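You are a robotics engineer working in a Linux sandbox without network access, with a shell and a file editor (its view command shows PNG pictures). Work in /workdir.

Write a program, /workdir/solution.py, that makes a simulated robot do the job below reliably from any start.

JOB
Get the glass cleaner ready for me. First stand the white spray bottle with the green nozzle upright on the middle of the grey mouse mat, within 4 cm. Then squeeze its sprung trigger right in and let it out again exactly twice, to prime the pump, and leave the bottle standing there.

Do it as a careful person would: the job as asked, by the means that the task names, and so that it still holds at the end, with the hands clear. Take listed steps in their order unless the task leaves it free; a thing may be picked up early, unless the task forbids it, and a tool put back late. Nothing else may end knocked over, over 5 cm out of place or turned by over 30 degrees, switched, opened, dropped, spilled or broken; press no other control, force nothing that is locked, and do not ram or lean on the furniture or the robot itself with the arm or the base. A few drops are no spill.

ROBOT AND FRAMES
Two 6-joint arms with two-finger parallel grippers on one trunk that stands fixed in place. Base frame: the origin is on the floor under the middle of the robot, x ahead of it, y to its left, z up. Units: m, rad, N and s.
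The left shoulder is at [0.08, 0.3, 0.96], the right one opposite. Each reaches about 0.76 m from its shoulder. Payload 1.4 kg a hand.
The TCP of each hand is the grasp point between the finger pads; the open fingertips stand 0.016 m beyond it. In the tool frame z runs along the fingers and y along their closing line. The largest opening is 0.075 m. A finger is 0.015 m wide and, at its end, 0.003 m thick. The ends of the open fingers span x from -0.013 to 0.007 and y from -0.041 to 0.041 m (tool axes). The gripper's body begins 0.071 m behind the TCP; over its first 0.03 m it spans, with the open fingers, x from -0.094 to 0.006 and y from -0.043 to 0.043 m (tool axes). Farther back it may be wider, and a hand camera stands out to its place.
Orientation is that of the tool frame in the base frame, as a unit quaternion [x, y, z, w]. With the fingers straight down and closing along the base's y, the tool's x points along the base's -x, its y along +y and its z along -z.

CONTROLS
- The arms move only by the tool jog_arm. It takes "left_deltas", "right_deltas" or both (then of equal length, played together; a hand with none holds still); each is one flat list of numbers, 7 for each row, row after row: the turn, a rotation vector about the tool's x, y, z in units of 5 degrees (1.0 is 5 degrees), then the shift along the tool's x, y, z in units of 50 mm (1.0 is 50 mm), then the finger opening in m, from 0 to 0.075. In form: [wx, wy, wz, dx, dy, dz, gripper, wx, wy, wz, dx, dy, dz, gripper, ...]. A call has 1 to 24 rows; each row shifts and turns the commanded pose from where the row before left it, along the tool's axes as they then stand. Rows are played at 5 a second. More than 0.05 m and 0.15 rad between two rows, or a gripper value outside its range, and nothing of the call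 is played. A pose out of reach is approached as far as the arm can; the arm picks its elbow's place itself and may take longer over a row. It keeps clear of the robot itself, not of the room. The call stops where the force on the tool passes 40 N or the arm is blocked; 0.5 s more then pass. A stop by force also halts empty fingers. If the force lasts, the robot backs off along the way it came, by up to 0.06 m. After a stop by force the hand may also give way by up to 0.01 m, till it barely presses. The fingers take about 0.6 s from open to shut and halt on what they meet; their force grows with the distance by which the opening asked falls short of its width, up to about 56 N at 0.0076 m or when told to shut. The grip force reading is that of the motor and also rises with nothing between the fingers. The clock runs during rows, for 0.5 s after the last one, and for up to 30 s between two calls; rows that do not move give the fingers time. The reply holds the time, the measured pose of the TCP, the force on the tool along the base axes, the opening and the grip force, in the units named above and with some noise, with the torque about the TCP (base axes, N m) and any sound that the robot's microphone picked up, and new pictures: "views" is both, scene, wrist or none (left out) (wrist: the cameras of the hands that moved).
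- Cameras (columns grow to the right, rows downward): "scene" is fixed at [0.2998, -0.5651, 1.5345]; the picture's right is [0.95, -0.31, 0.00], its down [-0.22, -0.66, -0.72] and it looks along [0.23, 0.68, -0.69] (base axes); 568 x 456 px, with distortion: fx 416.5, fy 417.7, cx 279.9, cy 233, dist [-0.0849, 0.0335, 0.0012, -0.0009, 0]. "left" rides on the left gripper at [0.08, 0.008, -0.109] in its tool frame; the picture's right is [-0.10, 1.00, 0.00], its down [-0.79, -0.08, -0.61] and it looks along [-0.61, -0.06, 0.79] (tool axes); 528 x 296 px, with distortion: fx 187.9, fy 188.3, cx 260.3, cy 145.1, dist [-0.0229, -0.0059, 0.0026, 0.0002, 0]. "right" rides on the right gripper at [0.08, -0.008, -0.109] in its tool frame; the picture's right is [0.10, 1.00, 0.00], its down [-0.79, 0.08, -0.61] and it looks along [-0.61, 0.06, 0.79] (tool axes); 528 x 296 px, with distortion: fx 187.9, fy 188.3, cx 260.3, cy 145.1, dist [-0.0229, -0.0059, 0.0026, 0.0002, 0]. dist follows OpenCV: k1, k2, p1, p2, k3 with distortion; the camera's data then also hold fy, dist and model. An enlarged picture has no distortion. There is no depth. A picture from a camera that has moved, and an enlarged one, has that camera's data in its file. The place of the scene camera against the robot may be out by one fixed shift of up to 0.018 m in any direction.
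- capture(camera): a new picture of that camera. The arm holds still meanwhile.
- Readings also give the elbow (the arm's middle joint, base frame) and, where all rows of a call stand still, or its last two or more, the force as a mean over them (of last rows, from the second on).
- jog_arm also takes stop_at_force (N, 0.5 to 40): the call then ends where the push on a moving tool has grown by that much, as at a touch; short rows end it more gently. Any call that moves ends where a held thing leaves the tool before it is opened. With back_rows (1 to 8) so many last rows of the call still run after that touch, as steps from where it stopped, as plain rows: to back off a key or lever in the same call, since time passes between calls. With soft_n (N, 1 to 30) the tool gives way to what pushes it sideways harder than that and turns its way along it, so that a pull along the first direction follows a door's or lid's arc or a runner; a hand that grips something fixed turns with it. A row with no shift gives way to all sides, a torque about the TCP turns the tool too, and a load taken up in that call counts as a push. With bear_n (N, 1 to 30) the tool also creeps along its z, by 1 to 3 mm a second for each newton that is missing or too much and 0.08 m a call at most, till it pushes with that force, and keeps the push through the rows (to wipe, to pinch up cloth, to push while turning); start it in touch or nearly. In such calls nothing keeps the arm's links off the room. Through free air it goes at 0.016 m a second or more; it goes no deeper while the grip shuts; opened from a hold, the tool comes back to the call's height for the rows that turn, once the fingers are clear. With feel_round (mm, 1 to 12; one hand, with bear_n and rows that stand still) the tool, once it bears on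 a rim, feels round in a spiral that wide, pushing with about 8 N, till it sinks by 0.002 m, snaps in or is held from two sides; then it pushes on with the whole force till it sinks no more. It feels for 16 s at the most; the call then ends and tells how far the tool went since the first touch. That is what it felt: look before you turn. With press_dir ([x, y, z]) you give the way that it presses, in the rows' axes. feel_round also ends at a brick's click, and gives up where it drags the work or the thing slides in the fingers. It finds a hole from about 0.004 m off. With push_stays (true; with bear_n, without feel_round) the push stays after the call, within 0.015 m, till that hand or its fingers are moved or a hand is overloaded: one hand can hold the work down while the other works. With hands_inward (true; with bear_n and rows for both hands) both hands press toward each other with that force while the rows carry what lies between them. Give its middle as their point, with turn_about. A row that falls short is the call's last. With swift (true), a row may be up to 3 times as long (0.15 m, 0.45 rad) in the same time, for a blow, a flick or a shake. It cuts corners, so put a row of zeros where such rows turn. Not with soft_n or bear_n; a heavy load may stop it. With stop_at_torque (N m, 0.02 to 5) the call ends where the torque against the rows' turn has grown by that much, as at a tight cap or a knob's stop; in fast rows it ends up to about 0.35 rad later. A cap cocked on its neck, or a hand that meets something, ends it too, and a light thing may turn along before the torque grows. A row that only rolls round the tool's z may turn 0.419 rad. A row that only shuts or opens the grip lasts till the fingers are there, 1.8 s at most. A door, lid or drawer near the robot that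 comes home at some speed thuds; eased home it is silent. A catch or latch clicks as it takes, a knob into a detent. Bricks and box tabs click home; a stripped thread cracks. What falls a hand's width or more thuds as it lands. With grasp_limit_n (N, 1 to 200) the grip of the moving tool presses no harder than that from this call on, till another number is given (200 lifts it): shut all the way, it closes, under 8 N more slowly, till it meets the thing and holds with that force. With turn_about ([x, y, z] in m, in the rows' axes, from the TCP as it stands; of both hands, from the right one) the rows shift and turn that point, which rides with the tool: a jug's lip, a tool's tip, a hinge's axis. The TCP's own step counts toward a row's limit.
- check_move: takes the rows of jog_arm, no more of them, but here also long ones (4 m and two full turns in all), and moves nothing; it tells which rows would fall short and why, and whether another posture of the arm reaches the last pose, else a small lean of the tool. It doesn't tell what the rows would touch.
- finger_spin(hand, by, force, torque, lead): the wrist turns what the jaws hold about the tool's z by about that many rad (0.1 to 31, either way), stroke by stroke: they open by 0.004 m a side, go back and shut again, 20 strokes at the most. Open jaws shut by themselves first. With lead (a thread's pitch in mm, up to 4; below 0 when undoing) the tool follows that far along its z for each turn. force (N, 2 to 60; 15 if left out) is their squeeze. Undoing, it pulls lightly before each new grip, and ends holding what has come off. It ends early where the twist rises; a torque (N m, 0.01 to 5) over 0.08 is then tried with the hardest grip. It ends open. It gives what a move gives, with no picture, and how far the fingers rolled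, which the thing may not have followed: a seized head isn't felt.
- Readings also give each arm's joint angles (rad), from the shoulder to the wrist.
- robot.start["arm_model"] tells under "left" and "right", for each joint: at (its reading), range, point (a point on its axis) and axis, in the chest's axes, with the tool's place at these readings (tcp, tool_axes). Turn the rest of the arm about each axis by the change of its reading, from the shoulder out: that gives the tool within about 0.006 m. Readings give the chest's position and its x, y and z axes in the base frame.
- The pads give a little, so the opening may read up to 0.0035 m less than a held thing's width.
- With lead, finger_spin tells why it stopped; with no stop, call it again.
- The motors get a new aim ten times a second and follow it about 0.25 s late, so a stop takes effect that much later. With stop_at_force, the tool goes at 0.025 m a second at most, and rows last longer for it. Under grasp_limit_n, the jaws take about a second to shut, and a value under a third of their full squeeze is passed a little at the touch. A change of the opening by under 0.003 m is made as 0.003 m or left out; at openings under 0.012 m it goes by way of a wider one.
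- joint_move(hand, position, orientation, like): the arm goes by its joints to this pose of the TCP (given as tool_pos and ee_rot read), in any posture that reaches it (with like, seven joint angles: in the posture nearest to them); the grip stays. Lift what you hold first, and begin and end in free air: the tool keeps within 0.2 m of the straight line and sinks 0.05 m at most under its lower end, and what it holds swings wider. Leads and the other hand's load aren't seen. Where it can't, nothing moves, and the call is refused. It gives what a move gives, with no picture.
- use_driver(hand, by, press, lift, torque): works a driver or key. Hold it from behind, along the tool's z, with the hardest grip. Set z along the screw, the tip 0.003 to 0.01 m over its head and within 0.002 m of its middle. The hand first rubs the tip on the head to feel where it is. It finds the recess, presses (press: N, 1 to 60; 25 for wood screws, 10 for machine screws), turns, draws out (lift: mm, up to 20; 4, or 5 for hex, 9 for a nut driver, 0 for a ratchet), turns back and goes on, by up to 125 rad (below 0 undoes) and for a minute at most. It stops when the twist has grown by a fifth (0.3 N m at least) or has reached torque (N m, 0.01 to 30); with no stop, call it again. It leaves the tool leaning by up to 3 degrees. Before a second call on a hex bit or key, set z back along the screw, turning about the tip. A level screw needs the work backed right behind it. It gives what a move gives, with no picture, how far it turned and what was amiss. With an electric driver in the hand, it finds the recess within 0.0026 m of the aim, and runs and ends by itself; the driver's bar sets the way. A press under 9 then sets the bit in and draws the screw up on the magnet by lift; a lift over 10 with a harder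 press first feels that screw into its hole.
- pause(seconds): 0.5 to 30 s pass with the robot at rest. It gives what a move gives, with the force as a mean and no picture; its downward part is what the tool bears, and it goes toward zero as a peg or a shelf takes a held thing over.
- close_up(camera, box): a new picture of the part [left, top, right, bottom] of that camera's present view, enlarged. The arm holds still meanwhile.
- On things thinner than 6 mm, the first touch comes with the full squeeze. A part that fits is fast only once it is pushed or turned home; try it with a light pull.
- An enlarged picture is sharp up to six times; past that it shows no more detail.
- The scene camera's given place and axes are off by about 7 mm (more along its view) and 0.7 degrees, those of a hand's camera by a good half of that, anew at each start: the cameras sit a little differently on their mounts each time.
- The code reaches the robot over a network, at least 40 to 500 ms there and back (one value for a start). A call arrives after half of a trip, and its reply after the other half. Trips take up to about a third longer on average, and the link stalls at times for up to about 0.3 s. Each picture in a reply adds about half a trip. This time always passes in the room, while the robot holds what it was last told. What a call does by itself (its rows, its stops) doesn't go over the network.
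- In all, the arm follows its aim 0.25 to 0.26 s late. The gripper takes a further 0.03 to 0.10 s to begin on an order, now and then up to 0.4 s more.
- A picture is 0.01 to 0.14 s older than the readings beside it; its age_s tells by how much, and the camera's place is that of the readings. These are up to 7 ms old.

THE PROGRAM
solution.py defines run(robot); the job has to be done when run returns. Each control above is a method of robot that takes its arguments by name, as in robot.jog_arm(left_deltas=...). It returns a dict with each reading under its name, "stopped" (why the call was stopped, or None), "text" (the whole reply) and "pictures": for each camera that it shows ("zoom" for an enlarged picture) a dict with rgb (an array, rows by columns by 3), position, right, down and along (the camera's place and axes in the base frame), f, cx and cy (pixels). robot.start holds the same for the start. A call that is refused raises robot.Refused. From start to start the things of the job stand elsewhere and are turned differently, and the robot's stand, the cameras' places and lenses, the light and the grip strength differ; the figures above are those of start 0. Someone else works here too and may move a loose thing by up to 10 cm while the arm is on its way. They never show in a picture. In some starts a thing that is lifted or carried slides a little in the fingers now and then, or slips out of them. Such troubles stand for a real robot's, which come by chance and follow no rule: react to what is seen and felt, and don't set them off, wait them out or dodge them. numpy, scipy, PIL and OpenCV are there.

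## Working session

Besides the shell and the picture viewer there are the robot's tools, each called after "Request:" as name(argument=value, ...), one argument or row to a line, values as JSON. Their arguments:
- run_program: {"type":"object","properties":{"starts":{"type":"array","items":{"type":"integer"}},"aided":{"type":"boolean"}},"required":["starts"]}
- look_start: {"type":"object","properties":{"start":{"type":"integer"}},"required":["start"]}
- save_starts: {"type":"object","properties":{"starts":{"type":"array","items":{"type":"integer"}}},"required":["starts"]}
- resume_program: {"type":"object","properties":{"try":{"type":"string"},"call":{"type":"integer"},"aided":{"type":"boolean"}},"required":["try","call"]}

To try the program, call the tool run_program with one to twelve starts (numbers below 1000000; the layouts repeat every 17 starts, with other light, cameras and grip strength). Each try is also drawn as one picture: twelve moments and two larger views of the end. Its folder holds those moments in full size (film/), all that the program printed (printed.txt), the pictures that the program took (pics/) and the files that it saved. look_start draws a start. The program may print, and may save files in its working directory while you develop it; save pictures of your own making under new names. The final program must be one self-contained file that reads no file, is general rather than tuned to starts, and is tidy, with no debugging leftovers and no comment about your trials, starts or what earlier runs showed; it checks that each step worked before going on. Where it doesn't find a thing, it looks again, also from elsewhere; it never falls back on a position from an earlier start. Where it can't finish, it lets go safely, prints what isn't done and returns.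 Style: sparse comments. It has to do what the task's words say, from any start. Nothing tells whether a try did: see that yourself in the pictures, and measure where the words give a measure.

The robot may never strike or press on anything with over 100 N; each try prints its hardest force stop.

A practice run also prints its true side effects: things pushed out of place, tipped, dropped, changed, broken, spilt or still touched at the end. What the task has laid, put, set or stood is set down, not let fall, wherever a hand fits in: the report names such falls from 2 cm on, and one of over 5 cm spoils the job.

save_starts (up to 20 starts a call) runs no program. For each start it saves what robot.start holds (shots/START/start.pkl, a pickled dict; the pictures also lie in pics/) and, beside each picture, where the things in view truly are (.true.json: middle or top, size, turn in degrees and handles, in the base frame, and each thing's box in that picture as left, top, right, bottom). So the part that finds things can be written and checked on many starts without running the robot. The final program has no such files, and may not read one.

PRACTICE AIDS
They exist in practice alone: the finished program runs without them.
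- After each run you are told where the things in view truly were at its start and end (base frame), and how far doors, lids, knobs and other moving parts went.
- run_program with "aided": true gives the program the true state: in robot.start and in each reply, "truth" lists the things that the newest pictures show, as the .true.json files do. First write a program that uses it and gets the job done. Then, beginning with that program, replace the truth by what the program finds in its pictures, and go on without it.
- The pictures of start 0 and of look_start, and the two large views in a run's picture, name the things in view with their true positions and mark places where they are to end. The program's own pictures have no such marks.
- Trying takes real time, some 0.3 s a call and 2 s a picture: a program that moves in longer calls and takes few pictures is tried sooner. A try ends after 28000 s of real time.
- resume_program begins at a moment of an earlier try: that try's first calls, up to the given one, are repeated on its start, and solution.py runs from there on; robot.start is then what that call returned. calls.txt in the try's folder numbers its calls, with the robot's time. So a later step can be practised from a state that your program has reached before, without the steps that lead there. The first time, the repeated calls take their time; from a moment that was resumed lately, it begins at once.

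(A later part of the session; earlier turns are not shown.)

```bash
cd /workdir; ls; cat build.sh; wc -l src/*.py; cat src/00_head.py src/10_view.py
```

```text
build.sh
dev
pics
runs
shots
solution.py
src
start0
#!/bin/sh
cd /workdir; cat src/*.py > solution.py; [ "$1" = spy ] && cat dev/spy.py >> solution.py; python3 -c "import ast;ast.parse(open('solution.py').read())"
   67 src/00_head.py
   89 src/10_view.py
  255 src/20_bottle.py
   67 src/25_mat.py
   48 src/30_fingers.py
  244 src/40_hand.py
  238 src/50_job.py
 1008 total
"""Stand the spray bottle on the mouse mat and prime its pump with two squeezes."""
from functools import lru_cache
from itertools import product

import cv2
import numpy as np
from scipy.spatial import ConvexHull
from scipy.spatial.transform import Rotation

MM = 0.001
DEG = np.pi / 180
DESK = 0.80
MAT_SIZE = np.array([0.23, 0.19])
MAT_TOP = DESK + 0.003
OPEN = 0.075
UP = np.array([0.0, 0.0, 1.0])


class Trouble(Exception):
    """A step did not work."""


# ---------------------------------------------------------------- geometry

def rot(vector):
    return cv2.Rodrigues(np.asarray(vector, float))[0]


def rotvec(R):
    return Rotation.from_matrix(R).as_rotvec()


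def frame(R=np.eye(3), p=(0, 0, 0)):
    T = np.eye(4)
    T[:3, :3], T[:3, 3] = R, p
    return T


def inverse(T):
    return frame(T[:3, :3].T, -T[:3, :3].T @ T[:3, 3])


def apply(T, points):
    return np.asarray(points) @ T[:3, :3].T + T[:3, 3]


def shifted(T, offset):
    return frame(T[:3, :3], T[:3, 3] + offset)


def unit(v):
    return v / (np.linalg.norm(v, axis=-1, keepdims=True) + 1e-12)


def wrap(angle):
    return (angle + np.pi) % (2 * np.pi) - np.pi


def heading(v):
    return np.arctan2(v[1], v[0])


def gap(a, b):
    """The distance between two poses, seen from above."""
    return float(np.linalg.norm((a - b)[:2, 3]))


# ---------------------------------------------------------------- pictures

def camera_pose(picture):
    axes = np.array([picture["right"], picture["down"], picture["along"]]).T
    return frame(Rotation.from_matrix(axes).as_matrix(), picture["position"])


class View:
    """A picture without distortion, with the camera's pose."""

    def __init__(self, picture, pose=None):
        self.f = np.array([picture["f"], picture.get("fy", picture["f"])], float)
        self.centre = np.array([picture["cx"], picture["cy"]], float)
        self.pose = camera_pose(picture) if pose is None else pose
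        self.eye = self.pose[:3, 3]
        rgb = np.asarray(picture["rgb"], np.uint8)
        if picture.get("dist") is not None:
            K = np.array([[self.f[0], 0, self.centre[0]], [0, self.f[1], self.centre[1]], [0, 0, 1]])
            rgb = cv2.undistort(rgb, K, np.asarray(picture["dist"], float))
        self.size = np.array(rgb.shape[1::-1])
        self.rgb = cv2.GaussianBlur(rgb.astype(np.float32), (0, 0), 0.7)
        r, g, b = cv2.split(np.log(self.rgb + 10))
        green = [g - (1 - k) * r - k * b for k in (0.22, 0.42)]
        green = np.minimum(*(x - np.median(x) for x in green))
        self.teal = np.clip((green - 0.04) / 0.12, 0, 1) * (self.rgb[..., 0] < 225)

    def project(self, points):
        local = apply(inverse(self.pose), points)
        return self.centre + self.f * local[..., :2] / np.maximum(local[..., 2:], 1e-3)

    def rays(self, pixels):
        flat = (np.asarray(pixels, float) - self.centre) / self.f
        return unit(np.concatenate([flat, np.ones_like(flat[..., :1])], -1) @ self.pose[:3, :3].T)

    def scale(self, point):
        """Pixels per metre at a point."""
        return self.f[0] / max(apply(inverse(self.pose), point)[2], 0.02)

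    def shows(self, pixels):
        return np.all((pixels > 2) & (pixels < self.size - 3), axis=-1)


def sample(image, pixels):
    return cv2.remap(image, pixels.astype(np.float32), None, cv2.INTER_LINEAR, borderMode=cv2.BORDER_REPLICATE)


def find_edges(view, pixels, normals, teal_side, reach):
    """Offset along each normal to the best edge, and how clear that edge is (0 to 1)."""
    steps = np.arange(-reach - 3, reach + 4)
    line = pixels[:, None] + steps[:, None] * normals[:, None]
    colour, teal = sample(view.rgb, line), sample(view.teal, line)
    change = np.linalg.norm(colour[:, 4:-2] - colour[:, 2:-4], axis=-1)
    contrast = change / (colour[:, 3:-3].mean(-1) + 25)
    fall = np.clip((teal[:, :-6] - teal[:, 6:]) * teal_side[:, None], 0, 1)
    strength = np.tanh(contrast * 5) * np.where(teal_side[:, None] != 0, 0.7 + 0.3 * fall, 1)
    padded = np.pad(change, ((0, 0), (1, 1)), constant_values=np.inf)
    peak = (change >= padded[:, :-2]) & (change > padded[:, 2:])
    score = strength * peak * np.exp(-0.7 * (steps[3:-3] / reach) ** 2)
    rows, best = np.arange(len(pixels)), np.clip(score.argmax(1), 1, 2 * reach - 1)
    a, b, c = (change[rows, best + k] for k in (-1, 0, 1))
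    fine = np.clip(0.5 * (c - a) / np.maximum(2 * b - a - c, 1e-3), -0.5, 0.5)
    return best - reach + fine, (strength * peak)[rows, best]


def fit_edges(view, outline, pose, prior, about, spread, reaches):
    """Move a model until its outline lies on the picture's edges; returns the pose and the share that fits."""
    share = 0.0
    for reach in reaches:
        points, normals, teal_side, weight = outline(pose)
        if len(points) < 12:
            return pose, 0.0
        pixels = view.project(apply(pose, points))
        offsets, clarity = find_edges(view, pixels, normals, teal_side, reach)
        targets = pixels + offsets[:, None] * normals
        for _ in range(4):
            world, pivot = apply(pose, points), apply(pose, about)
            pixels = view.project(world)
            miss = ((targets - pixels) * normals).sum(1)
            slope = np.stack([((view.project(world + 1e-5 * e) - pixels) * normals).sum(1) for e in np.eye(3)], 1) / 1e-5
            J = np.hstack([slope, np.cross(world - pivot, slope)])
            w = 0.3 * weight * clarity / (1 + (miss / (0.25 * reach)) ** 2) / max(1.0, 0.1 * reach) ** 2
            drift = np.r_[apply(prior, about) - pivot, rotvec(prior[:3, :3] @ pose[:3, :3].T)]
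            step = np.linalg.solve((J.T * w) @ J + np.diag(spread ** -2.0), (J.T * w) @ miss + drift / spread ** 2)
            R = rot(step[3:]) @ pose[:3, :3]
            pose = frame(R, pivot + step[:3] - R @ about)
        share = np.average(clarity / (1 + (miss / 1.5) ** 4), weights=weight)
    return pose, share
```

```bash
cd /workdir; cat src/20_bottle.py src/25_mat.py
```

```text
# ---------------------------------------------------------------- the bottle
# Its frame: origin under the neck, x the way the nozzle points, z up. Profiles are in mm.

COLLAR = np.array([0, 0, 0.216])
PIVOT = np.array([0.0355, 0, 0.248])
STROKE = 20 * DEG
SEARCH = 20
NOZZLE = [(45, 251.5), (57.8, 251.5), (57.8, 266.2), (45, 266.2)]
TRIGGER = [[(39.2, 199.6), (44.3, 200.3), (46.9, 219), (40.2, 220.7)],
           [(40.2, 220.7), (46.9, 219), (40.2, 246), (31.4, 244)]]
HEAD = [[(-14.8, 237.2), (12, 238.3), (44.5, 248.7), (43.3, 269.7), (-23.1, 266.2), (-31.1, 260.3), (-33.4, 254.3)],
        [(-14.8, 237.2), (-33.4, 254.3), (-39.7, 229.5), (-34.1, 224.9)]]
FLASK = [(207.4, 13.6, 13.6, 2), (188, 13.6, 13.6, 2), (175, 14.8, 14.7, 2.5), (158, 24.1, 20.5, 2.4),
         (140, 33.8, 21.3, 2.5), (120, 44.3, 26.1, 2.4), (100, 52.8, 29.1, 3), (0, 52.8, 29.1, 3)]
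FAR_SPREAD = np.array([0.05, 0.05, 0.002, DEG, DEG, 1])
NEAR_SPREAD = np.array([0.05, 0.05, 0.05, 4 * DEG, 4 * DEG, 1])
TRACK_SPREAD = np.array([0.005, 0.005, 0.005, 1.5 * DEG, 1.5 * DEG, 3 * DEG])
HELD_SPREAD = np.array([0.008, 0.008, 0.008, 5 * DEG, 5 * DEG, 8 * DEG])
SLIDES = [((-6, 2, 10), (0, 11, 22), (0, 9), (-24, -12, 0, 12, 24)), ((-4, 4), (-6, 6), (-4, 4), (-6, 6))]


class Solid:
    """A convex part; edges of weight 0 only hide what lies behind."""

    def __init__(self, points, teal=False, weight=1.0):
        hull = ConvexHull(points)
        self.points, self.teal, self.weight = points[hull.vertices], teal, weight
        self.planes = np.unique(hull.equations.round(6), axis=0)


def rings(*levels):
    """Rounded sections, each given as height, half length, half width and squareness."""
    t = np.arange(24) * np.pi / 12
    c, s = np.cos(t), np.sin(t)
    return MM * np.vstack([np.c_[np.c_[a * c, b * s] / (abs(c) ** n + abs(s) ** n)[:, None] ** (1 / n), np.full(24, h)]
                           for h, a, b, n in levels])


def slab(profile, half, bevel):
    profile = np.array(profile, float)
    along = unit(np.roll(profile, -1, 0) - profile)
    inner = profile + 1.4 * bevel * unit(along - np.roll(along, 1, 0))
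    layers = [(profile, half - bevel), (profile, bevel - half), (inner, half), (inner, -half)]
    return MM * np.vstack([np.c_[p[:, 0], np.full(len(p), y), p[:, 1]] for p, y in layers])


@lru_cache(None)
def bottle_parts(pull=0.0):
    """The bottle's solids, with the trigger pulled in by an angle."""
    swung = frame(p=PIVOT) @ frame(rot([0, pull, 0])) @ frame(p=-PIVOT)
    return [
        Solid(rings((207.4, 16.5, 16.5, 2), (225.7, 16.5, 16.5, 2)), teal=True),
        Solid(rings((225.7, 10.5, 10.5, 2), (241, 10.5, 10.5, 2)), teal=True, weight=0.5),
        Solid(slab(NOZZLE, 7.9, 0.6), teal=True),
        *(Solid(apply(swung, slab(profile, 6.8, 0.6)), teal=True) for profile in TRIGGER),
        *(Solid(slab(profile, 11.6, 1), weight=0.6) for profile in HEAD),
        *(Solid(rings(*pair), weight=0.5) for pair in zip(FLASK[:-2], FLASK[1:])),
        Solid(rings(*FLASK[-2:]), weight=0),
    ]


def first_hit(parts, view, pose, pixels):
    """Index of the part seen at each pixel, or -1."""
    eye = apply(inverse(pose), view.eye)
    rays = (view.rays(pixels) @ pose[:3, :3]).astype(np.float32)
    nearest, index = np.full(rays.shape[:-1], np.inf), np.full(rays.shape[:-1], -1)
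    for i, part in enumerate(parts):
        planes = part.planes.astype(np.float32)
        rate = rays @ planes[:, :3].T + np.float32(1e-9)
        t = -(planes[:, :3] @ eye + planes[:, 3]).astype(np.float32) / rate
        enter, leave = np.where(rate < 0, t, 0).max(-1), np.where(rate > 0, t, np.inf).min(-1)
        hit = (enter < leave) & (enter < nearest)
        nearest[hit], index[hit] = enter[hit], i
    return index


def teal_parts(parts):
    return np.array([part.teal for part in parts] + [False])


def silhouette(parts, view, pose):
    """Model points on the visible outlines, with their normals, teal side and weight."""
    scale = view.scale(apply(pose, COLLAR))
    points, normals, owner = [], [], []
    for i, part in enumerate(parts):
        if not part.weight:
            continue
        pixels = view.project(apply(pose, part.points))
        ring = cv2.convexHull(pixels.astype(np.float32), returnPoints=False).ravel()
        ring = np.r_[ring, ring[0]]
        sides = np.diff(pixels[ring], axis=0)
        run = np.r_[0, np.cumsum(np.linalg.norm(sides, axis=1))]
        spacing = max(1.5, 1.6 * MM * scale)
        at = np.arange(spacing / 2, run[-1], spacing)
        k = np.searchsorted(run, at) - 1
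        t = ((at - run[k]) / (run[k + 1] - run[k]))[:, None]
        points.append(part.points[ring[k]] * (1 - t) + part.points[ring[k + 1]] * t)
        normals.append(unit(sides[k])[:, ::-1] * [1, -1])
        owner.append(np.full(len(at), i))
    points, normals, owner = np.vstack(points), np.vstack(normals), np.concatenate(owner)
    pixels = view.project(apply(pose, points))
    inner, outer = first_hit(parts, view, pose, np.stack([pixels - s * scale * MM * normals for s in (0.5, -1.0)]))
    teal = teal_parts(parts)
    teal_side = teal[inner].astype(int) - teal[outer]
    keep = (inner == owner) & ((teal_side != 0) | (outer < 0)) & view.shows(pixels)
    weight = np.array([part.weight for part in parts])[owner]
    return points[keep], normals[keep], teal_side[keep], weight[keep]


def head_patch(view, pose, margin=0):
    """A grid of pixels, about 2.5 mm apart, that covers the head."""
    collar = apply(pose, COLLAR)
    step = 2.5 * MM * view.scale(collar)
    ticks = np.arange(-30 - margin, 31 + margin) * step
    return view.project(collar) + np.stack(np.meshgrid(ticks, ticks), -1), step


def teal_overlap(parts, view, pose):
    grid, _ = head_patch(view, pose)
    shown = view.shows(grid)
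    model, seen = teal_parts(parts)[first_hit(parts, view, pose, grid)] * shown, sample(view.teal, grid) * shown
    return 2 * (model * seen).sum() / (model.sum() + seen.sum() + 5)


def refine_bottle(view, pose, prior, spread, parts, reaches=(6, 6, 4, 4, 2.5, 2.5, 1.5, 1.5)):
    """Fit the bottle to the picture; returns its pose and the share of its outline that fits."""
    scale = view.scale(apply(pose, COLLAR))
    reaches = [max(3, int(r * MM * scale)) for r in reaches]
    return fit_edges(view, lambda T: silhouette(parts, view, T), pose, prior, COLLAR, spread, reaches)


def slid_onto_edges(view, pose, parts, span):
    """The pose, shifted across and along the line of sight by up to span to where its outline meets most edges."""
    collar = apply(pose, COLLAR)
    points, normals, _, weight = silhouette(parts, view, pose)
    if len(points) < 12:
        return pose
    middle, scale = view.project(collar), view.scale(collar)
    light = cv2.GaussianBlur(np.log(view.rgb.mean(-1) + 15), (0, 0), 0.8 * MM * scale)
    ticks = np.arange(-span, span + MM, 1.5 * MM) * scale
    shifts = np.stack(np.meshgrid(ticks, ticks), -1).reshape(-1, 1, 2)
    guesses = []
    for nearer in np.linspace(-span, span, 5):
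        zoom = 1 + nearer / np.linalg.norm(collar - view.eye)
        pixels = middle + zoom * (view.project(apply(pose, points)) - middle) + shifts
        outside, inside = (sample(light, pixels + s * MM * scale * normals) for s in (1, -1))
        marks = np.tanh(5 * np.abs(outside - inside)) @ weight
        place = view.eye + view.rays(middle + shifts[marks.argmax(), 0]) * np.linalg.norm(collar - view.eye) / zoom
        guesses.append((marks.max(), shifted(pose, place - collar)))
    return max(guesses, key=lambda g: g[0])[1]


def track_bottle(view, prior, parts):
    """The bottle within some 2 cm of where it is expected, and the share of its outline that fits."""
    plain = refine_bottle(view, prior, prior, TRACK_SPREAD, parts)
    slid = refine_bottle(view, slid_onto_edges(view, prior, parts, 0.02), prior, TRACK_SPREAD, parts)
    return slid if slid[1] > plain[1] + 0.04 else plain


def slid_bottle(view, pose, ahead, parts_at):
    """The bottle between fingers that point ahead, where it may have tipped, sunk, crept out and turned."""
    def fit(guess, *reaches):
        return refine_bottle(view, guess, guess, HELD_SPREAD, parts_at(guess), *reaches)

    best = pose, 0.0
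    for slides in SLIDES:
        neck, rough = apply(best[0], COLLAR - 0.02 * UP), []
        for tip, sink, creep, turn in product(*slides):
            R = rot(tip * DEG * np.cross(UP, ahead))
            guess = frame(R, neck - R @ neck + creep * MM * ahead) @ best[0]
            rough.append(fit(guess @ frame(rot(turn * DEG * UP), -sink * MM * UP), (7, 5, 3, 2)))
        rough.sort(key=lambda f: -f[1])
        best = max([best] + [fit(guess) for guess, _ in rough[:5]], key=lambda f: f[1])
    return best


def upright(collar, yaw):
    return frame(rot([0, 0, yaw]), collar - COLLAR)


def match_head(view, collar, yaws, zooms):
    """Coarse guesses, best first, for a bottle whose collar is near a point."""
    parts = bottle_parts()
    teal = teal_parts(parts)
    grid, _ = head_patch(view, upright(collar, 0))
    wide, step = head_patch(view, upright(collar, 0), margin=SEARCH)
    middle = view.project(collar)
    blurred = cv2.GaussianBlur(view.teal, (0, 0), 0.5 * step)
    seen = [sample(blurred, middle + (wide - middle) * zoom) for zoom in zooms]
    guesses = []
    for yaw in yaws:
        model = teal[first_hit(parts, view, upright(collar, yaw), grid)].astype(np.float32)
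        model = cv2.GaussianBlur(model, (0, 0), 0.6)
        for zoom, patch in zip(zooms, seen):
            _, mark, _, at = cv2.minMaxLoc(cv2.matchTemplate(patch, model, cv2.TM_CCORR_NORMED))
            ray = view.rays(middle + (np.array(at) - SEARCH) * step * zoom)
            guesses.append((mark, upright(view.eye + ray * np.linalg.norm(collar - view.eye) / zoom, yaw)))
    return sorted(guesses, key=lambda g: -g[0])


def teal_blobs(view):
    """The thickest spot of each teal patch, with its radius, biggest first."""
    mask = (view.teal > 0.45).astype(np.uint8)
    count, labels = cv2.connectedComponents(mask)
    depth = cv2.distanceTransform(cv2.morphologyEx(mask, cv2.MORPH_CLOSE, np.ones((3, 3), np.uint8)), cv2.DIST_L2, 5)
    blobs = []
    for i in range(1, count):
        here = np.where(labels == i, depth, 0)
        blobs.append((np.argwhere(here > 0.95 * here.max())[0, ::-1].astype(float), float(here.max())))
    return sorted((b for b in blobs if b[1] > 1.8), key=lambda b: -b[1])


def likely_bottles(view, collars, zooms):
    """The best few coarse guesses that differ from each other."""
    yaws = np.arange(-180, 180, 15) * DEG
    guesses = sorted((g for c in collars for g in match_head(view, c, yaws, zooms)), key=lambda g: -g[0])
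    picked = []
    for mark, pose in guesses:
        if mark > 0.75 * guesses[0][0] and len(picked) < 6 and all(
                abs(wrap(heading(pose[:, 0]) - heading(p[:, 0]))) > 20 * DEG or gap(pose, p) > 0.03 for p in picked):
            picked.append(pose)
    return picked


def best_bottle(view, guesses, spread):
    """The guess that fits best once refined, and its mark from 0 to 1."""
    fits = [refine_bottle(view, pose, pose, spread, bottle_parts()) for pose in guesses]
    fits = [(pose, (share + teal_overlap(bottle_parts(), view, pose)) / 2) for pose, share in fits]
    return max(fits, key=lambda fit: fit[1], default=(None, 0.0))


def bottle_from_afar(view):
    """The standing bottle in a picture from above."""
    collars = []
    for pixel, radius in teal_blobs(view):
        ray = view.rays(pixel)
        collar = view.eye + ray * (DESK + COLLAR[2] - view.eye[2]) / min(ray[2], -0.05)
        if 0.25 < collar[0] < 0.95 and abs(collar[1]) < 0.65 and 5 * MM < radius / view.scale(collar) < 22 * MM:
            collars.append(collar)
    return best_bottle(view, likely_bottles(view, collars[:8], [1.0]), FAR_SPREAD)


def bottle_from_near(view, expected):
    """The standing bottle in a picture of a hand's camera, at its expected place or elsewhere."""
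    collars = []
    for pixel, radius in teal_blobs(view)[:3]:
        ray = view.rays(pixel)
        collar = view.eye + ray * view.f[0] * 0.011 / radius / (ray @ view.pose[:3, 2])
        if abs(collar[2] - DESK - COLLAR[2]) < 0.15 and np.linalg.norm(collar - view.eye) < 0.8:
            collars.append(collar)
    nearby = match_head(view, apply(expected, COLLAR), [heading(expected[:, 0])], [0.9, 1.0, 1.1])
    guesses = [pose for _, pose in nearby] + likely_bottles(view, collars, 1.12 ** np.arange(-3, 7))
    return best_bottle(view, guesses, NEAR_SPREAD)


# ---------------------------------------------------------------- the mat

def bottle_mask(view, bottle):
    """The pixels that the bottle hides."""
    mask = np.zeros(view.size[::-1], np.float32)
    for part in bottle_parts() if bottle is not None else []:
        cv2.fillConvexPoly(mask, cv2.convexHull(view.project(apply(bottle, part.points)).astype(np.int32)), 1)
    return cv2.dilate(mask, np.ones((7, 7)))


def mat_edges(view, pose, hidden):
    """Points along the mat's straight edges, with their normals in the picture."""
    corners = np.c_[np.array([(1, 1), (-1, 1), (-1, -1), (1, -1), (1, 1)]) * MAT_SIZE / 2, np.zeros(5)]
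    t = np.linspace(0.08, 0.92, 30)[:, None]
    points = np.vstack([a + t * (b - a) for a, b in zip(corners, corners[1:])])
    pixels = view.project(apply(pose, points))
    along = np.repeat(unit(pixels[29::30] - pixels[::30]), 30, axis=0)
    keep = view.shows(pixels) & (apply(inverse(view.pose) @ pose, points)[:, 2] > 0.02)
    keep &= sample(hidden, pixels[None])[0] < 0.5
    return points[keep], along[keep, ::-1] * [1, -1], np.zeros(keep.sum()), np.ones(keep.sum())


def mat_guesses(view, hidden, last):
    """Marks and poses of the mat-sized rectangles that are plain, grey and edged, best first."""
    cell = 5 * MM
    ticks = np.arange(-120, 121) * cell
    grid = np.stack([*np.meshgrid(ticks, ticks), np.zeros((len(ticks),) * 2)], -1)
    shade = np.log(view.rgb + 15) @ np.float32([[0.33, -2.0, -1.5], [0.33, 0, 3.0], [0.33, 2.0, -1.5]])
    length, width = np.round(MAT_SIZE / cell / 2).astype(int)
    guesses = []
    for yaw in np.arange(0, 180, 4) * DEG:
        plane = frame(rot([0, 0, yaw]), [0.52, 0.1, MAT_TOP])
        world = apply(plane, grid)
        pixels = view.project(world)
        shown = view.shows(pixels) & ((world - view.eye) @ view.pose[:3, 2] > 0.02)
        middle = (np.abs(world[..., 0] - 0.52) < 0.24) & (np.abs(world[..., 1] - 0.1) < 0.42)
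        if not (shown & middle).any():
            continue
        top = sample(shade, pixels)
        across, down = (np.linalg.norm(np.roll(top, 1, k) - np.roll(top, -1, k), axis=-1) for k in (1, 0))
        bluer = top[..., 1] - np.median(top[shown & middle, 1])
        plain = shown * np.clip(bluer / 0.15, 0, 1) / (1 + (np.hypot(across, down) / 0.12) ** 4) * (top[..., 0] > 3.9)
        ends, sides = (shown * np.tanh(np.maximum(s * (across - down), 0) / 0.15) for s in (1, -1))
        behind = sample(hidden, pixels) > 0.5
        plain[behind], ends[behind], sides[behind] = 0.7, 0.5, 0.5
        ends, sides = cv2.blur(ends, (1, 2 * width - 5)), cv2.blur(sides, (2 * length - 5, 1))
        edged = sum(np.roll(ends, s * length, 1) + np.roll(sides, s * width, 0) for s in (1, -1)) / 4
        marks = middle * edged * cv2.blur(plain, (2 * length - 3, 2 * width - 3))
        if last is not None:
            marks *= 1 + 0.4 * (np.linalg.norm(world - last[:3, 3], axis=-1) < 0.012)
        at = np.unravel_index(marks.argmax(), marks.shape)
        guesses.append((np.sqrt(max(marks[at], 0)), frame(plane[:3, :3], world[at])))
    return sorted(guesses, key=lambda g: -g[0])


def mat_in(view, bottle=None, last=None):
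    """The mat's pose and a mark from 0 to about 1; the place where it was last seen needs less proof."""
    hidden = bottle_mask(view, bottle)
    guesses = mat_guesses(view, hidden, last)
    if not guesses:
        return None, 0.0
    mark, guess = guesses[0]
    reaches = [max(3, int(r * MM * view.scale(guess[:3, 3]))) for r in (10, 8, 6, 5)]
    spread = np.array([0.02, 0.02, 0.001, 0.3 * DEG, 0.3 * DEG, 0.2])
    return fit_edges(view, lambda T: mat_edges(view, T, hidden), guess, guess, np.zeros(3), spread, reaches)[0], mark
```

```bash
cd /workdir; cat src/30_fingers.py src/40_hand.py
```

```text
# ---------------------------------------------------------------- the fingers
# A finger's outline as its camera sees it, in the tool frame, with y counted from the inner face.

FINGER = MM * np.array([(6.5, 19.2, -42), (6.5, 11.7, -24), (6.5, 6.7, -12), (6.5, 4.1, 3), (6.5, 1.9, 14.8),
                        (4.6, 0, 16.4), (-4.9, 0, 16.6), (-10.4, 0, 12), (-25.2, 0, -8), (-37.7, 0, -28)])
FINGER_ROOT = MM * np.array([(6.5, 19, -68), (6.5, 0, -68), (-58, 0, -58)])
PALM = MM * np.array([(x, y, z) for x in (-94, 8) for y in (-43, 43) for z in (-100, -62)])


def finger_outlines(opening):
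    return [(FINGER + [0, opening / 2, 0]) * [1, side, 1] for side in (1, -1)]


def hand_solids(pose, opening):
    roots = [(FINGER_ROOT + [0, opening / 2, 0]) * [1, side, 1] for side in (1, -1)]
    shapes = [np.vstack(pair) for pair in zip(finger_outlines(opening), roots)] + [PALM]
    return [Solid(apply(pose, shape), weight=0) for shape in shapes]


def finger_edges(view, pose, opening):
    points, normals = [], []
    for chain, side in zip(finger_outlines(opening), (1, -1)):
        pixels = view.project(apply(pose, chain))
        for i, along in enumerate(np.diff(pixels, axis=0)):
            n = max(2, int(np.linalg.norm(along) / 3))
            points.append(np.linspace(chain[i], chain[i + 1], 2 * n + 1)[1::2])
            normals.append(np.tile(side * unit(along)[::-1] * [-1, 1], (n, 1)))
    points, normals = np.vstack(points), np.vstack(normals)
    keep = view.shows(view.project(apply(pose, points)))
    return points[keep], normals[keep], np.zeros(keep.sum()), np.ones(keep.sum())


def fingers_in(view, opening):
    """Where the fingers are in a view posed in the tool frame, and the share of their outline that fits."""
    points, normals, _, _ = finger_edges(view, np.eye(4), opening)
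    pixels, tips = view.project(points), np.array([0, 0, 0.01])
    scale = view.scale(tips)
    light = cv2.GaussianBlur(np.log(view.rgb[..., :2].mean(-1) + 15), (0, 0), 0.4 * MM * scale)
    ticks = np.arange(-12, 12.1, 0.6) * MM * scale
    shifts = np.stack(np.meshgrid(ticks, ticks), -1).reshape(-1, 1, 2)
    outside, inside = (sample(light, pixels + shifts + s * MM * scale * normals) for s in (1, -1))
    shift = shifts[np.tanh(4 * (outside - inside)).mean(1).argmax(), 0]
    pose = frame(p=view.pose[:3, :2] @ shift / scale)
    reaches = [max(3, int(r * MM * scale)) for r in (3, 2.5, 2, 1.5, 1, 1)]
    spread = np.array([0.004] * 3 + [0.4 * DEG] * 3)
    return fit_edges(view, lambda T: finger_edges(view, T, opening), pose, np.eye(4), view.eye, spread, reaches)


# ---------------------------------------------------------------- the arms

WRIST = np.array([-0.044, 0, -0.167])
UPPER_ARM, FOREARM, WRIST_LINK, SHOULDER = 0.264, 0.252, 0.074, 0.02
WEIGHT = 9.8
PART_WEIGHT = 3.0
STANDOFFS = (0.16, 0.145, 0.13, 0.115)
HAND_POINTS = np.array([(0, y, z) for y in (-0.04, 0, 0.04) for z in (0.016, -0.03, -0.08, -0.13, -0.18, -0.24)])


def level(yaw, pitch=0.0):
    """Fingers horizontal with the camera beneath; a positive pitch lowers the tips."""
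    return rot([0, 0, yaw]) @ rot([0, np.pi / 2 + pitch, 0])


def drawn_back(pose, distance):
    return shifted(pose, -distance * unit(pose[:3, 2] * [1, 1, 0]))


def between(a, b, t):
    return frame(a[:3, :3] @ rot(t * rotvec(a[:3, :3].T @ b[:3, :3])), a[:3, 3] + t * (b[:3, 3] - a[:3, 3]))


def ease(t):
    return t * t * (3 - 2 * t)


def zoom_on(robot, camera, view, point, radius):
    """An enlarged picture of what lies round a point."""
    half = np.clip(radius * view.scale(point), 25, view.size[1] / 2 - 1)
    middle = np.clip(view.project(point), half, view.size - half)
    return robot.close_up(camera=camera, box=np.r_[middle - half, middle + half].tolist())["pictures"]["zoom"]


class Hand:
    """One arm. Its poses are the readings, corrected by the lean that its camera has shown."""

    def __init__(self, robot, side):
        self.robot, self.side, self.sign = robot, side, 1 if side == "left" else -1
        self.reply, self.opening, self.lean = robot.start, OPEN, np.zeros(2)
        joints = np.array(robot.start["arm_model"][side]["point"]) + robot.start["chest position"]
        self.base = np.r_[joints[0, :2], joints[1, 2]]
        self.aim = self.pose
        self.lens = robot.start["pictures"][side]
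        self.mount = inverse(self.pose) @ camera_pose(self.lens)
        self.calibrated = False
        self.misses = []

    def read(self, name):
        return np.array(self.reply[f"{self.side}_{name}"])

    @property
    def pose(self):
        return self.leaned(frame(Rotation.from_quat(self.read("ee_rot")).as_matrix(), self.read("tool_pos")), 1)

    @property
    def width(self):
        return float(self.read("grip_width"))

    @property
    def holds(self):
        return 0.022 < self.width < 0.039

    def hinge(self, pose):
        """The common direction of the shoulder's, elbow's and wrist's axes."""
        return unit(np.cross(UP, apply(pose, WRIST) - self.base))

    def leaned(self, pose, sign):
        pitch, roll = sign * self.lean
        return frame(rot(pitch * self.hinge(pose)) @ pose[:3, :3] @ rot([0, 0, roll]), pose[:3, 3])

    def braced(self, pose, load):
        """Where to aim so that the soft joints hold a level pose under a load."""
        hinge = self.hinge(pose)
        out = np.cross(hinge, UP)
        shoulder, wrist = self.base + SHOULDER * out, apply(pose, WRIST) - WRIST_LINK * out
        span = np.linalg.norm(wrist - shoulder)
        corner = np.arccos(min((UPPER_ARM ** 2 + span ** 2 - FOREARM ** 2) / (2 * UPPER_ARM * span), 1))
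        elbow = shoulder + rot(-corner * hinge) @ (wrist - shoulder) * UPPER_ARM / span
        aim = pose
        for joint, stiffness in ((wrist, 10), (elbow, 80), (shoulder, 80)):
            R = rot(-hinge * load * ((pose[:3, 3] - joint) @ out) / stiffness)
            aim = frame(R, joint - R @ joint) @ aim
        return aim

    def strain(self, pose):
        """How near a level pose is to the arm's limits; 1 is out of reach."""
        wrist = apply(pose, WRIST) - self.base
        stretch = np.hypot(np.hypot(*wrist[:2]) - SHOULDER - WRIST_LINK, wrist[2])
        bend = abs(wrap(heading(pose[:, 2]) - heading(wrist)))
        return max((stretch - 0.39) / 0.12, (0.2 - stretch) / 0.09, bend / (80 * DEG))

    def effort(self, pose):
        """How awkward it is to reach a grip; directions that have failed count extra."""
        strain = max(self.strain(pose), self.strain(drawn_back(pose, STANDOFFS[-1])))
        way = heading(pose[:, 2])
        failures = sum(abs(wrap(way - miss)) < 15 * DEG for miss in self.misses)
        return np.inf if strain >= 1 else strain ** 2 + 3 * strain ** 8 + 0.3 * (way / (60 * DEG)) ** 4 + 1.5 * failures

    def play(self, poses, openings=None):
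        """Move the aim by the steps between the poses."""
        self.aim = self.aim @ inverse(poses[0]) @ poses[-1]
        poses = [self.leaned(pose, -1) for pose in poses]
        steps = [inverse(a) @ b for a, b in zip(poses, poses[1:])]
        openings = [self.opening] * len(steps) if openings is None else openings
        rows = [[*rotvec(s[:3, :3]) / (5 * DEG), *s[:3, 3] / 0.05, w] for s, w in zip(steps, openings)]
        self.opening = openings[-1]
        for i in range(0, len(rows), 24):
            self.reply = self.robot.jog_arm(**{f"{self.side}_deltas": np.ravel(rows[i:i + 24]).tolist()})
            if self.reply["stopped"]:
                self.aim = self.pose
                raise Trouble(f"the {self.side} arm was stopped: {self.reply['stopped']}")

    def go(self, path, speed):
        """Go along path(0..1), easing in and out."""
        poses = [path(t) for t in np.linspace(0, 1, 21)]
        steps = [inverse(a) @ b for a, b in zip(poses, poses[1:])]
        pace = max(max(np.linalg.norm(s[:3, 3]), 0.3 * np.linalg.norm(rotvec(s[:3, :3]))) for s in steps)
        self.play([path(t) for t in ease(np.linspace(0, 1, int(150 * pace / speed) + 3))])

    def move(self, goal, speed):
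        start = self.pose
        self.go(lambda t: between(start, goal, t), speed)

    def advance(self, goal, speed):
        """Line up, then end with a straight run ahead, so that the joints' friction always lags the same way."""
        start = self.pose
        run_up = drawn_back(goal, max((goal - start)[:3, 3] @ goal[:3, 2] - 0.02, 0.025))
        self.go(lambda t: between(start, run_up, 2 * t) if t < 0.5 else between(run_up, goal, 2 * t - 1), speed)

    def aim_at(self, aim):
        start = self.aim
        self.go(lambda t: between(start, aim, t), 0.08)

    def hop(self, goal, lift):
        """Lift the held bottle, carry it and lower it in one call, as a call may not end with joints sagging so far."""
        start = self.pose
        self.aim_at(self.braced(start, PART_WEIGHT))
        rows = np.arange(1, 25)
        pace = np.interp(rows, [3, 7, 16, 20], [0, 1, 1, 0])
        way = np.cumsum(pace) / pace.sum()
        heights = np.interp(rows, [0, 4, 18, 23], [0, lift, lift, 0])
        loads = np.interp(rows, [0, 3, 19, 24], [PART_WEIGHT, WEIGHT, WEIGHT, PART_WEIGHT])
        poses = [shifted(between(start, goal, t), height * UP) for t, height in zip(way, heights)]
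        self.play([self.aim] + [self.braced(pose, load) for pose, load in zip(poses, loads)])

    def grip(self, *openings):
        self.play([self.pose] * (len(openings) + 1), openings)

    def swing(self, start, goal, dip, hop):
        """A path that turns about the arm's base, drawn in by dip and raised by hop on the way."""
        ends = []
        for pose in (start, goal):
            wrist = apply(pose, WRIST) - self.base
            ends.append((heading(wrist), frame(rot([0, 0, -heading(wrist)]) @ pose[:3, :3],
                                               [np.hypot(*wrist[:2]), 0, wrist[2]])))

        def path(t):
            bulge = np.sin(np.pi * t)
            local = between(ends[0][1], ends[1][1], ease(t) if dip or hop else t)
            turn = ends[0][0] + (ease(t) if dip or hop else t) * (ends[1][0] - ends[0][0])
            local = shifted(local, [-dip * bulge, 0, hop * bulge])
            return frame(rot([0, 0, turn]), self.base) @ local @ frame(p=-WRIST)
        return path

    def travel(self, goal, bottle=None):
        """Go to a pose by the plainest way that keeps clear of the bottle."""
        start, ticks = self.pose, np.linspace(0, 1, 25)

        def room(pose):
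            if bottle is None:
                return 1.0
            aside = np.linalg.norm((apply(pose, HAND_POINTS) - apply(bottle, COLLAR))[:, :2], axis=1).min()
            return max(aside, pose[2, 3] - DESK - 0.30)

        needed = min(room(start), room(goal), 0.14) - 0.01
        limit = max(self.strain(start), self.strain(goal), 0.95) + 0.02
        paths = [self.swing(start, goal, dip, hop) for hop in (0, 0.3) for dip in (0, 0.04, 0.08, 0.12, 0.16)]
        faults = [max(max(10 * (needed - room(p)), self.strain(p) - limit, 0) for p in map(path, ticks)) for path in paths]
        if min(faults) > 0.3:
            raise Trouble(f"the {self.side} arm has no free way")
        self.go(paths[int(np.argmin(faults))], 0.2)

    def park(self, bottle, yaw):
        R = level(self.sign * yaw)
        goal = frame(R, self.base + [0, 0, 0.08] + 0.38 * R[:, 2])
        if np.linalg.norm(goal[:3, 3] - self.pose[:3, 3]) > 0.02:
            self.travel(goal, bottle)

    def look_round(self, bottle):
        """A view of the desk from this hand's side of it."""
        R = level(-self.sign * 15 * DEG, 60 * DEG)
        self.travel(frame(R, self.base + [0.3, self.sign * 0.15, 0.15]), bottle)
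        return View(self.robot.capture(camera=self.side)["pictures"][self.side], self.pose @ self.mount)

    def calibrate(self):
        """Find how the camera really sits, from its view of the open fingers."""
        if not self.calibrated:
            picture = zoom_on(self.robot, self.side, View(self.lens, self.mount), np.array([-0.008, 0, -0.005]), 0.075)
            fingers, share = fingers_in(View(picture, self.mount), self.width)
            if share > 0.75:
                self.mount, self.calibrated = inverse(fingers) @ self.mount, True

    def look(self, bottle, doubt=0.0):
        pose = self.pose @ self.mount
        return View(zoom_on(self.robot, self.side, View(self.lens, pose), apply(bottle, COLLAR), 0.085 + doubt), pose)

    def parts_at(self, bottle):
        return bottle_parts() + hand_solids(inverse(bottle) @ self.pose, self.width)

    def track(self, view, bottle):
        """The bottle near where it is expected, or None."""
        seen, share = track_bottle(view, bottle, self.parts_at(bottle))
        as_expected = np.linalg.norm(apply(seen, COLLAR) - apply(bottle, COLLAR)) < 0.008
        return seen if share > (0.5 if as_expected else 0.55) else None

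    def check_hold(self, held):
        """The bottle's pose in the hand, after any slide."""
        if not self.holds:
            raise Trouble("the fingers do not hold the neck")
        bottle = self.pose @ held
        for _ in range(2):
            seen, share = slid_bottle(self.look(bottle), bottle, unit(self.pose[:3, 2] * [1, 1, 0]), self.parts_at)
            if share > 0.47:
                return inverse(self.pose) @ seen
        return held

    def locate(self, bottle, doubt=0.0):
        """Look at the standing bottle, expected within doubt of a pose. Its upright also gives the hand's lean."""
        view = self.look(bottle, doubt)
        seen = None if doubt else self.track(view, bottle)
        if seen is None:
            seen, mark = bottle_from_near(view, bottle)
            if mark < 0.55:
                raise Trouble(f"the {self.side} camera does not see the bottle")
        pose, tilt = self.pose, np.cross(seen[:3, 2], UP)
        if np.linalg.norm(tilt) > np.sin(12 * DEG):
            raise Trouble("the bottle does not look upright")
        axes = np.c_[self.hinge(pose), pose[:3, 2]][:2]
        self.lean = self.lean + np.linalg.solve(axes.T @ axes + 0.5 * np.eye(2), axes.T @ tilt[:2])
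        seen = self.pose @ inverse(pose) @ seen
        return upright(apply(seen, COLLAR), heading(seen[:, 0]))
```

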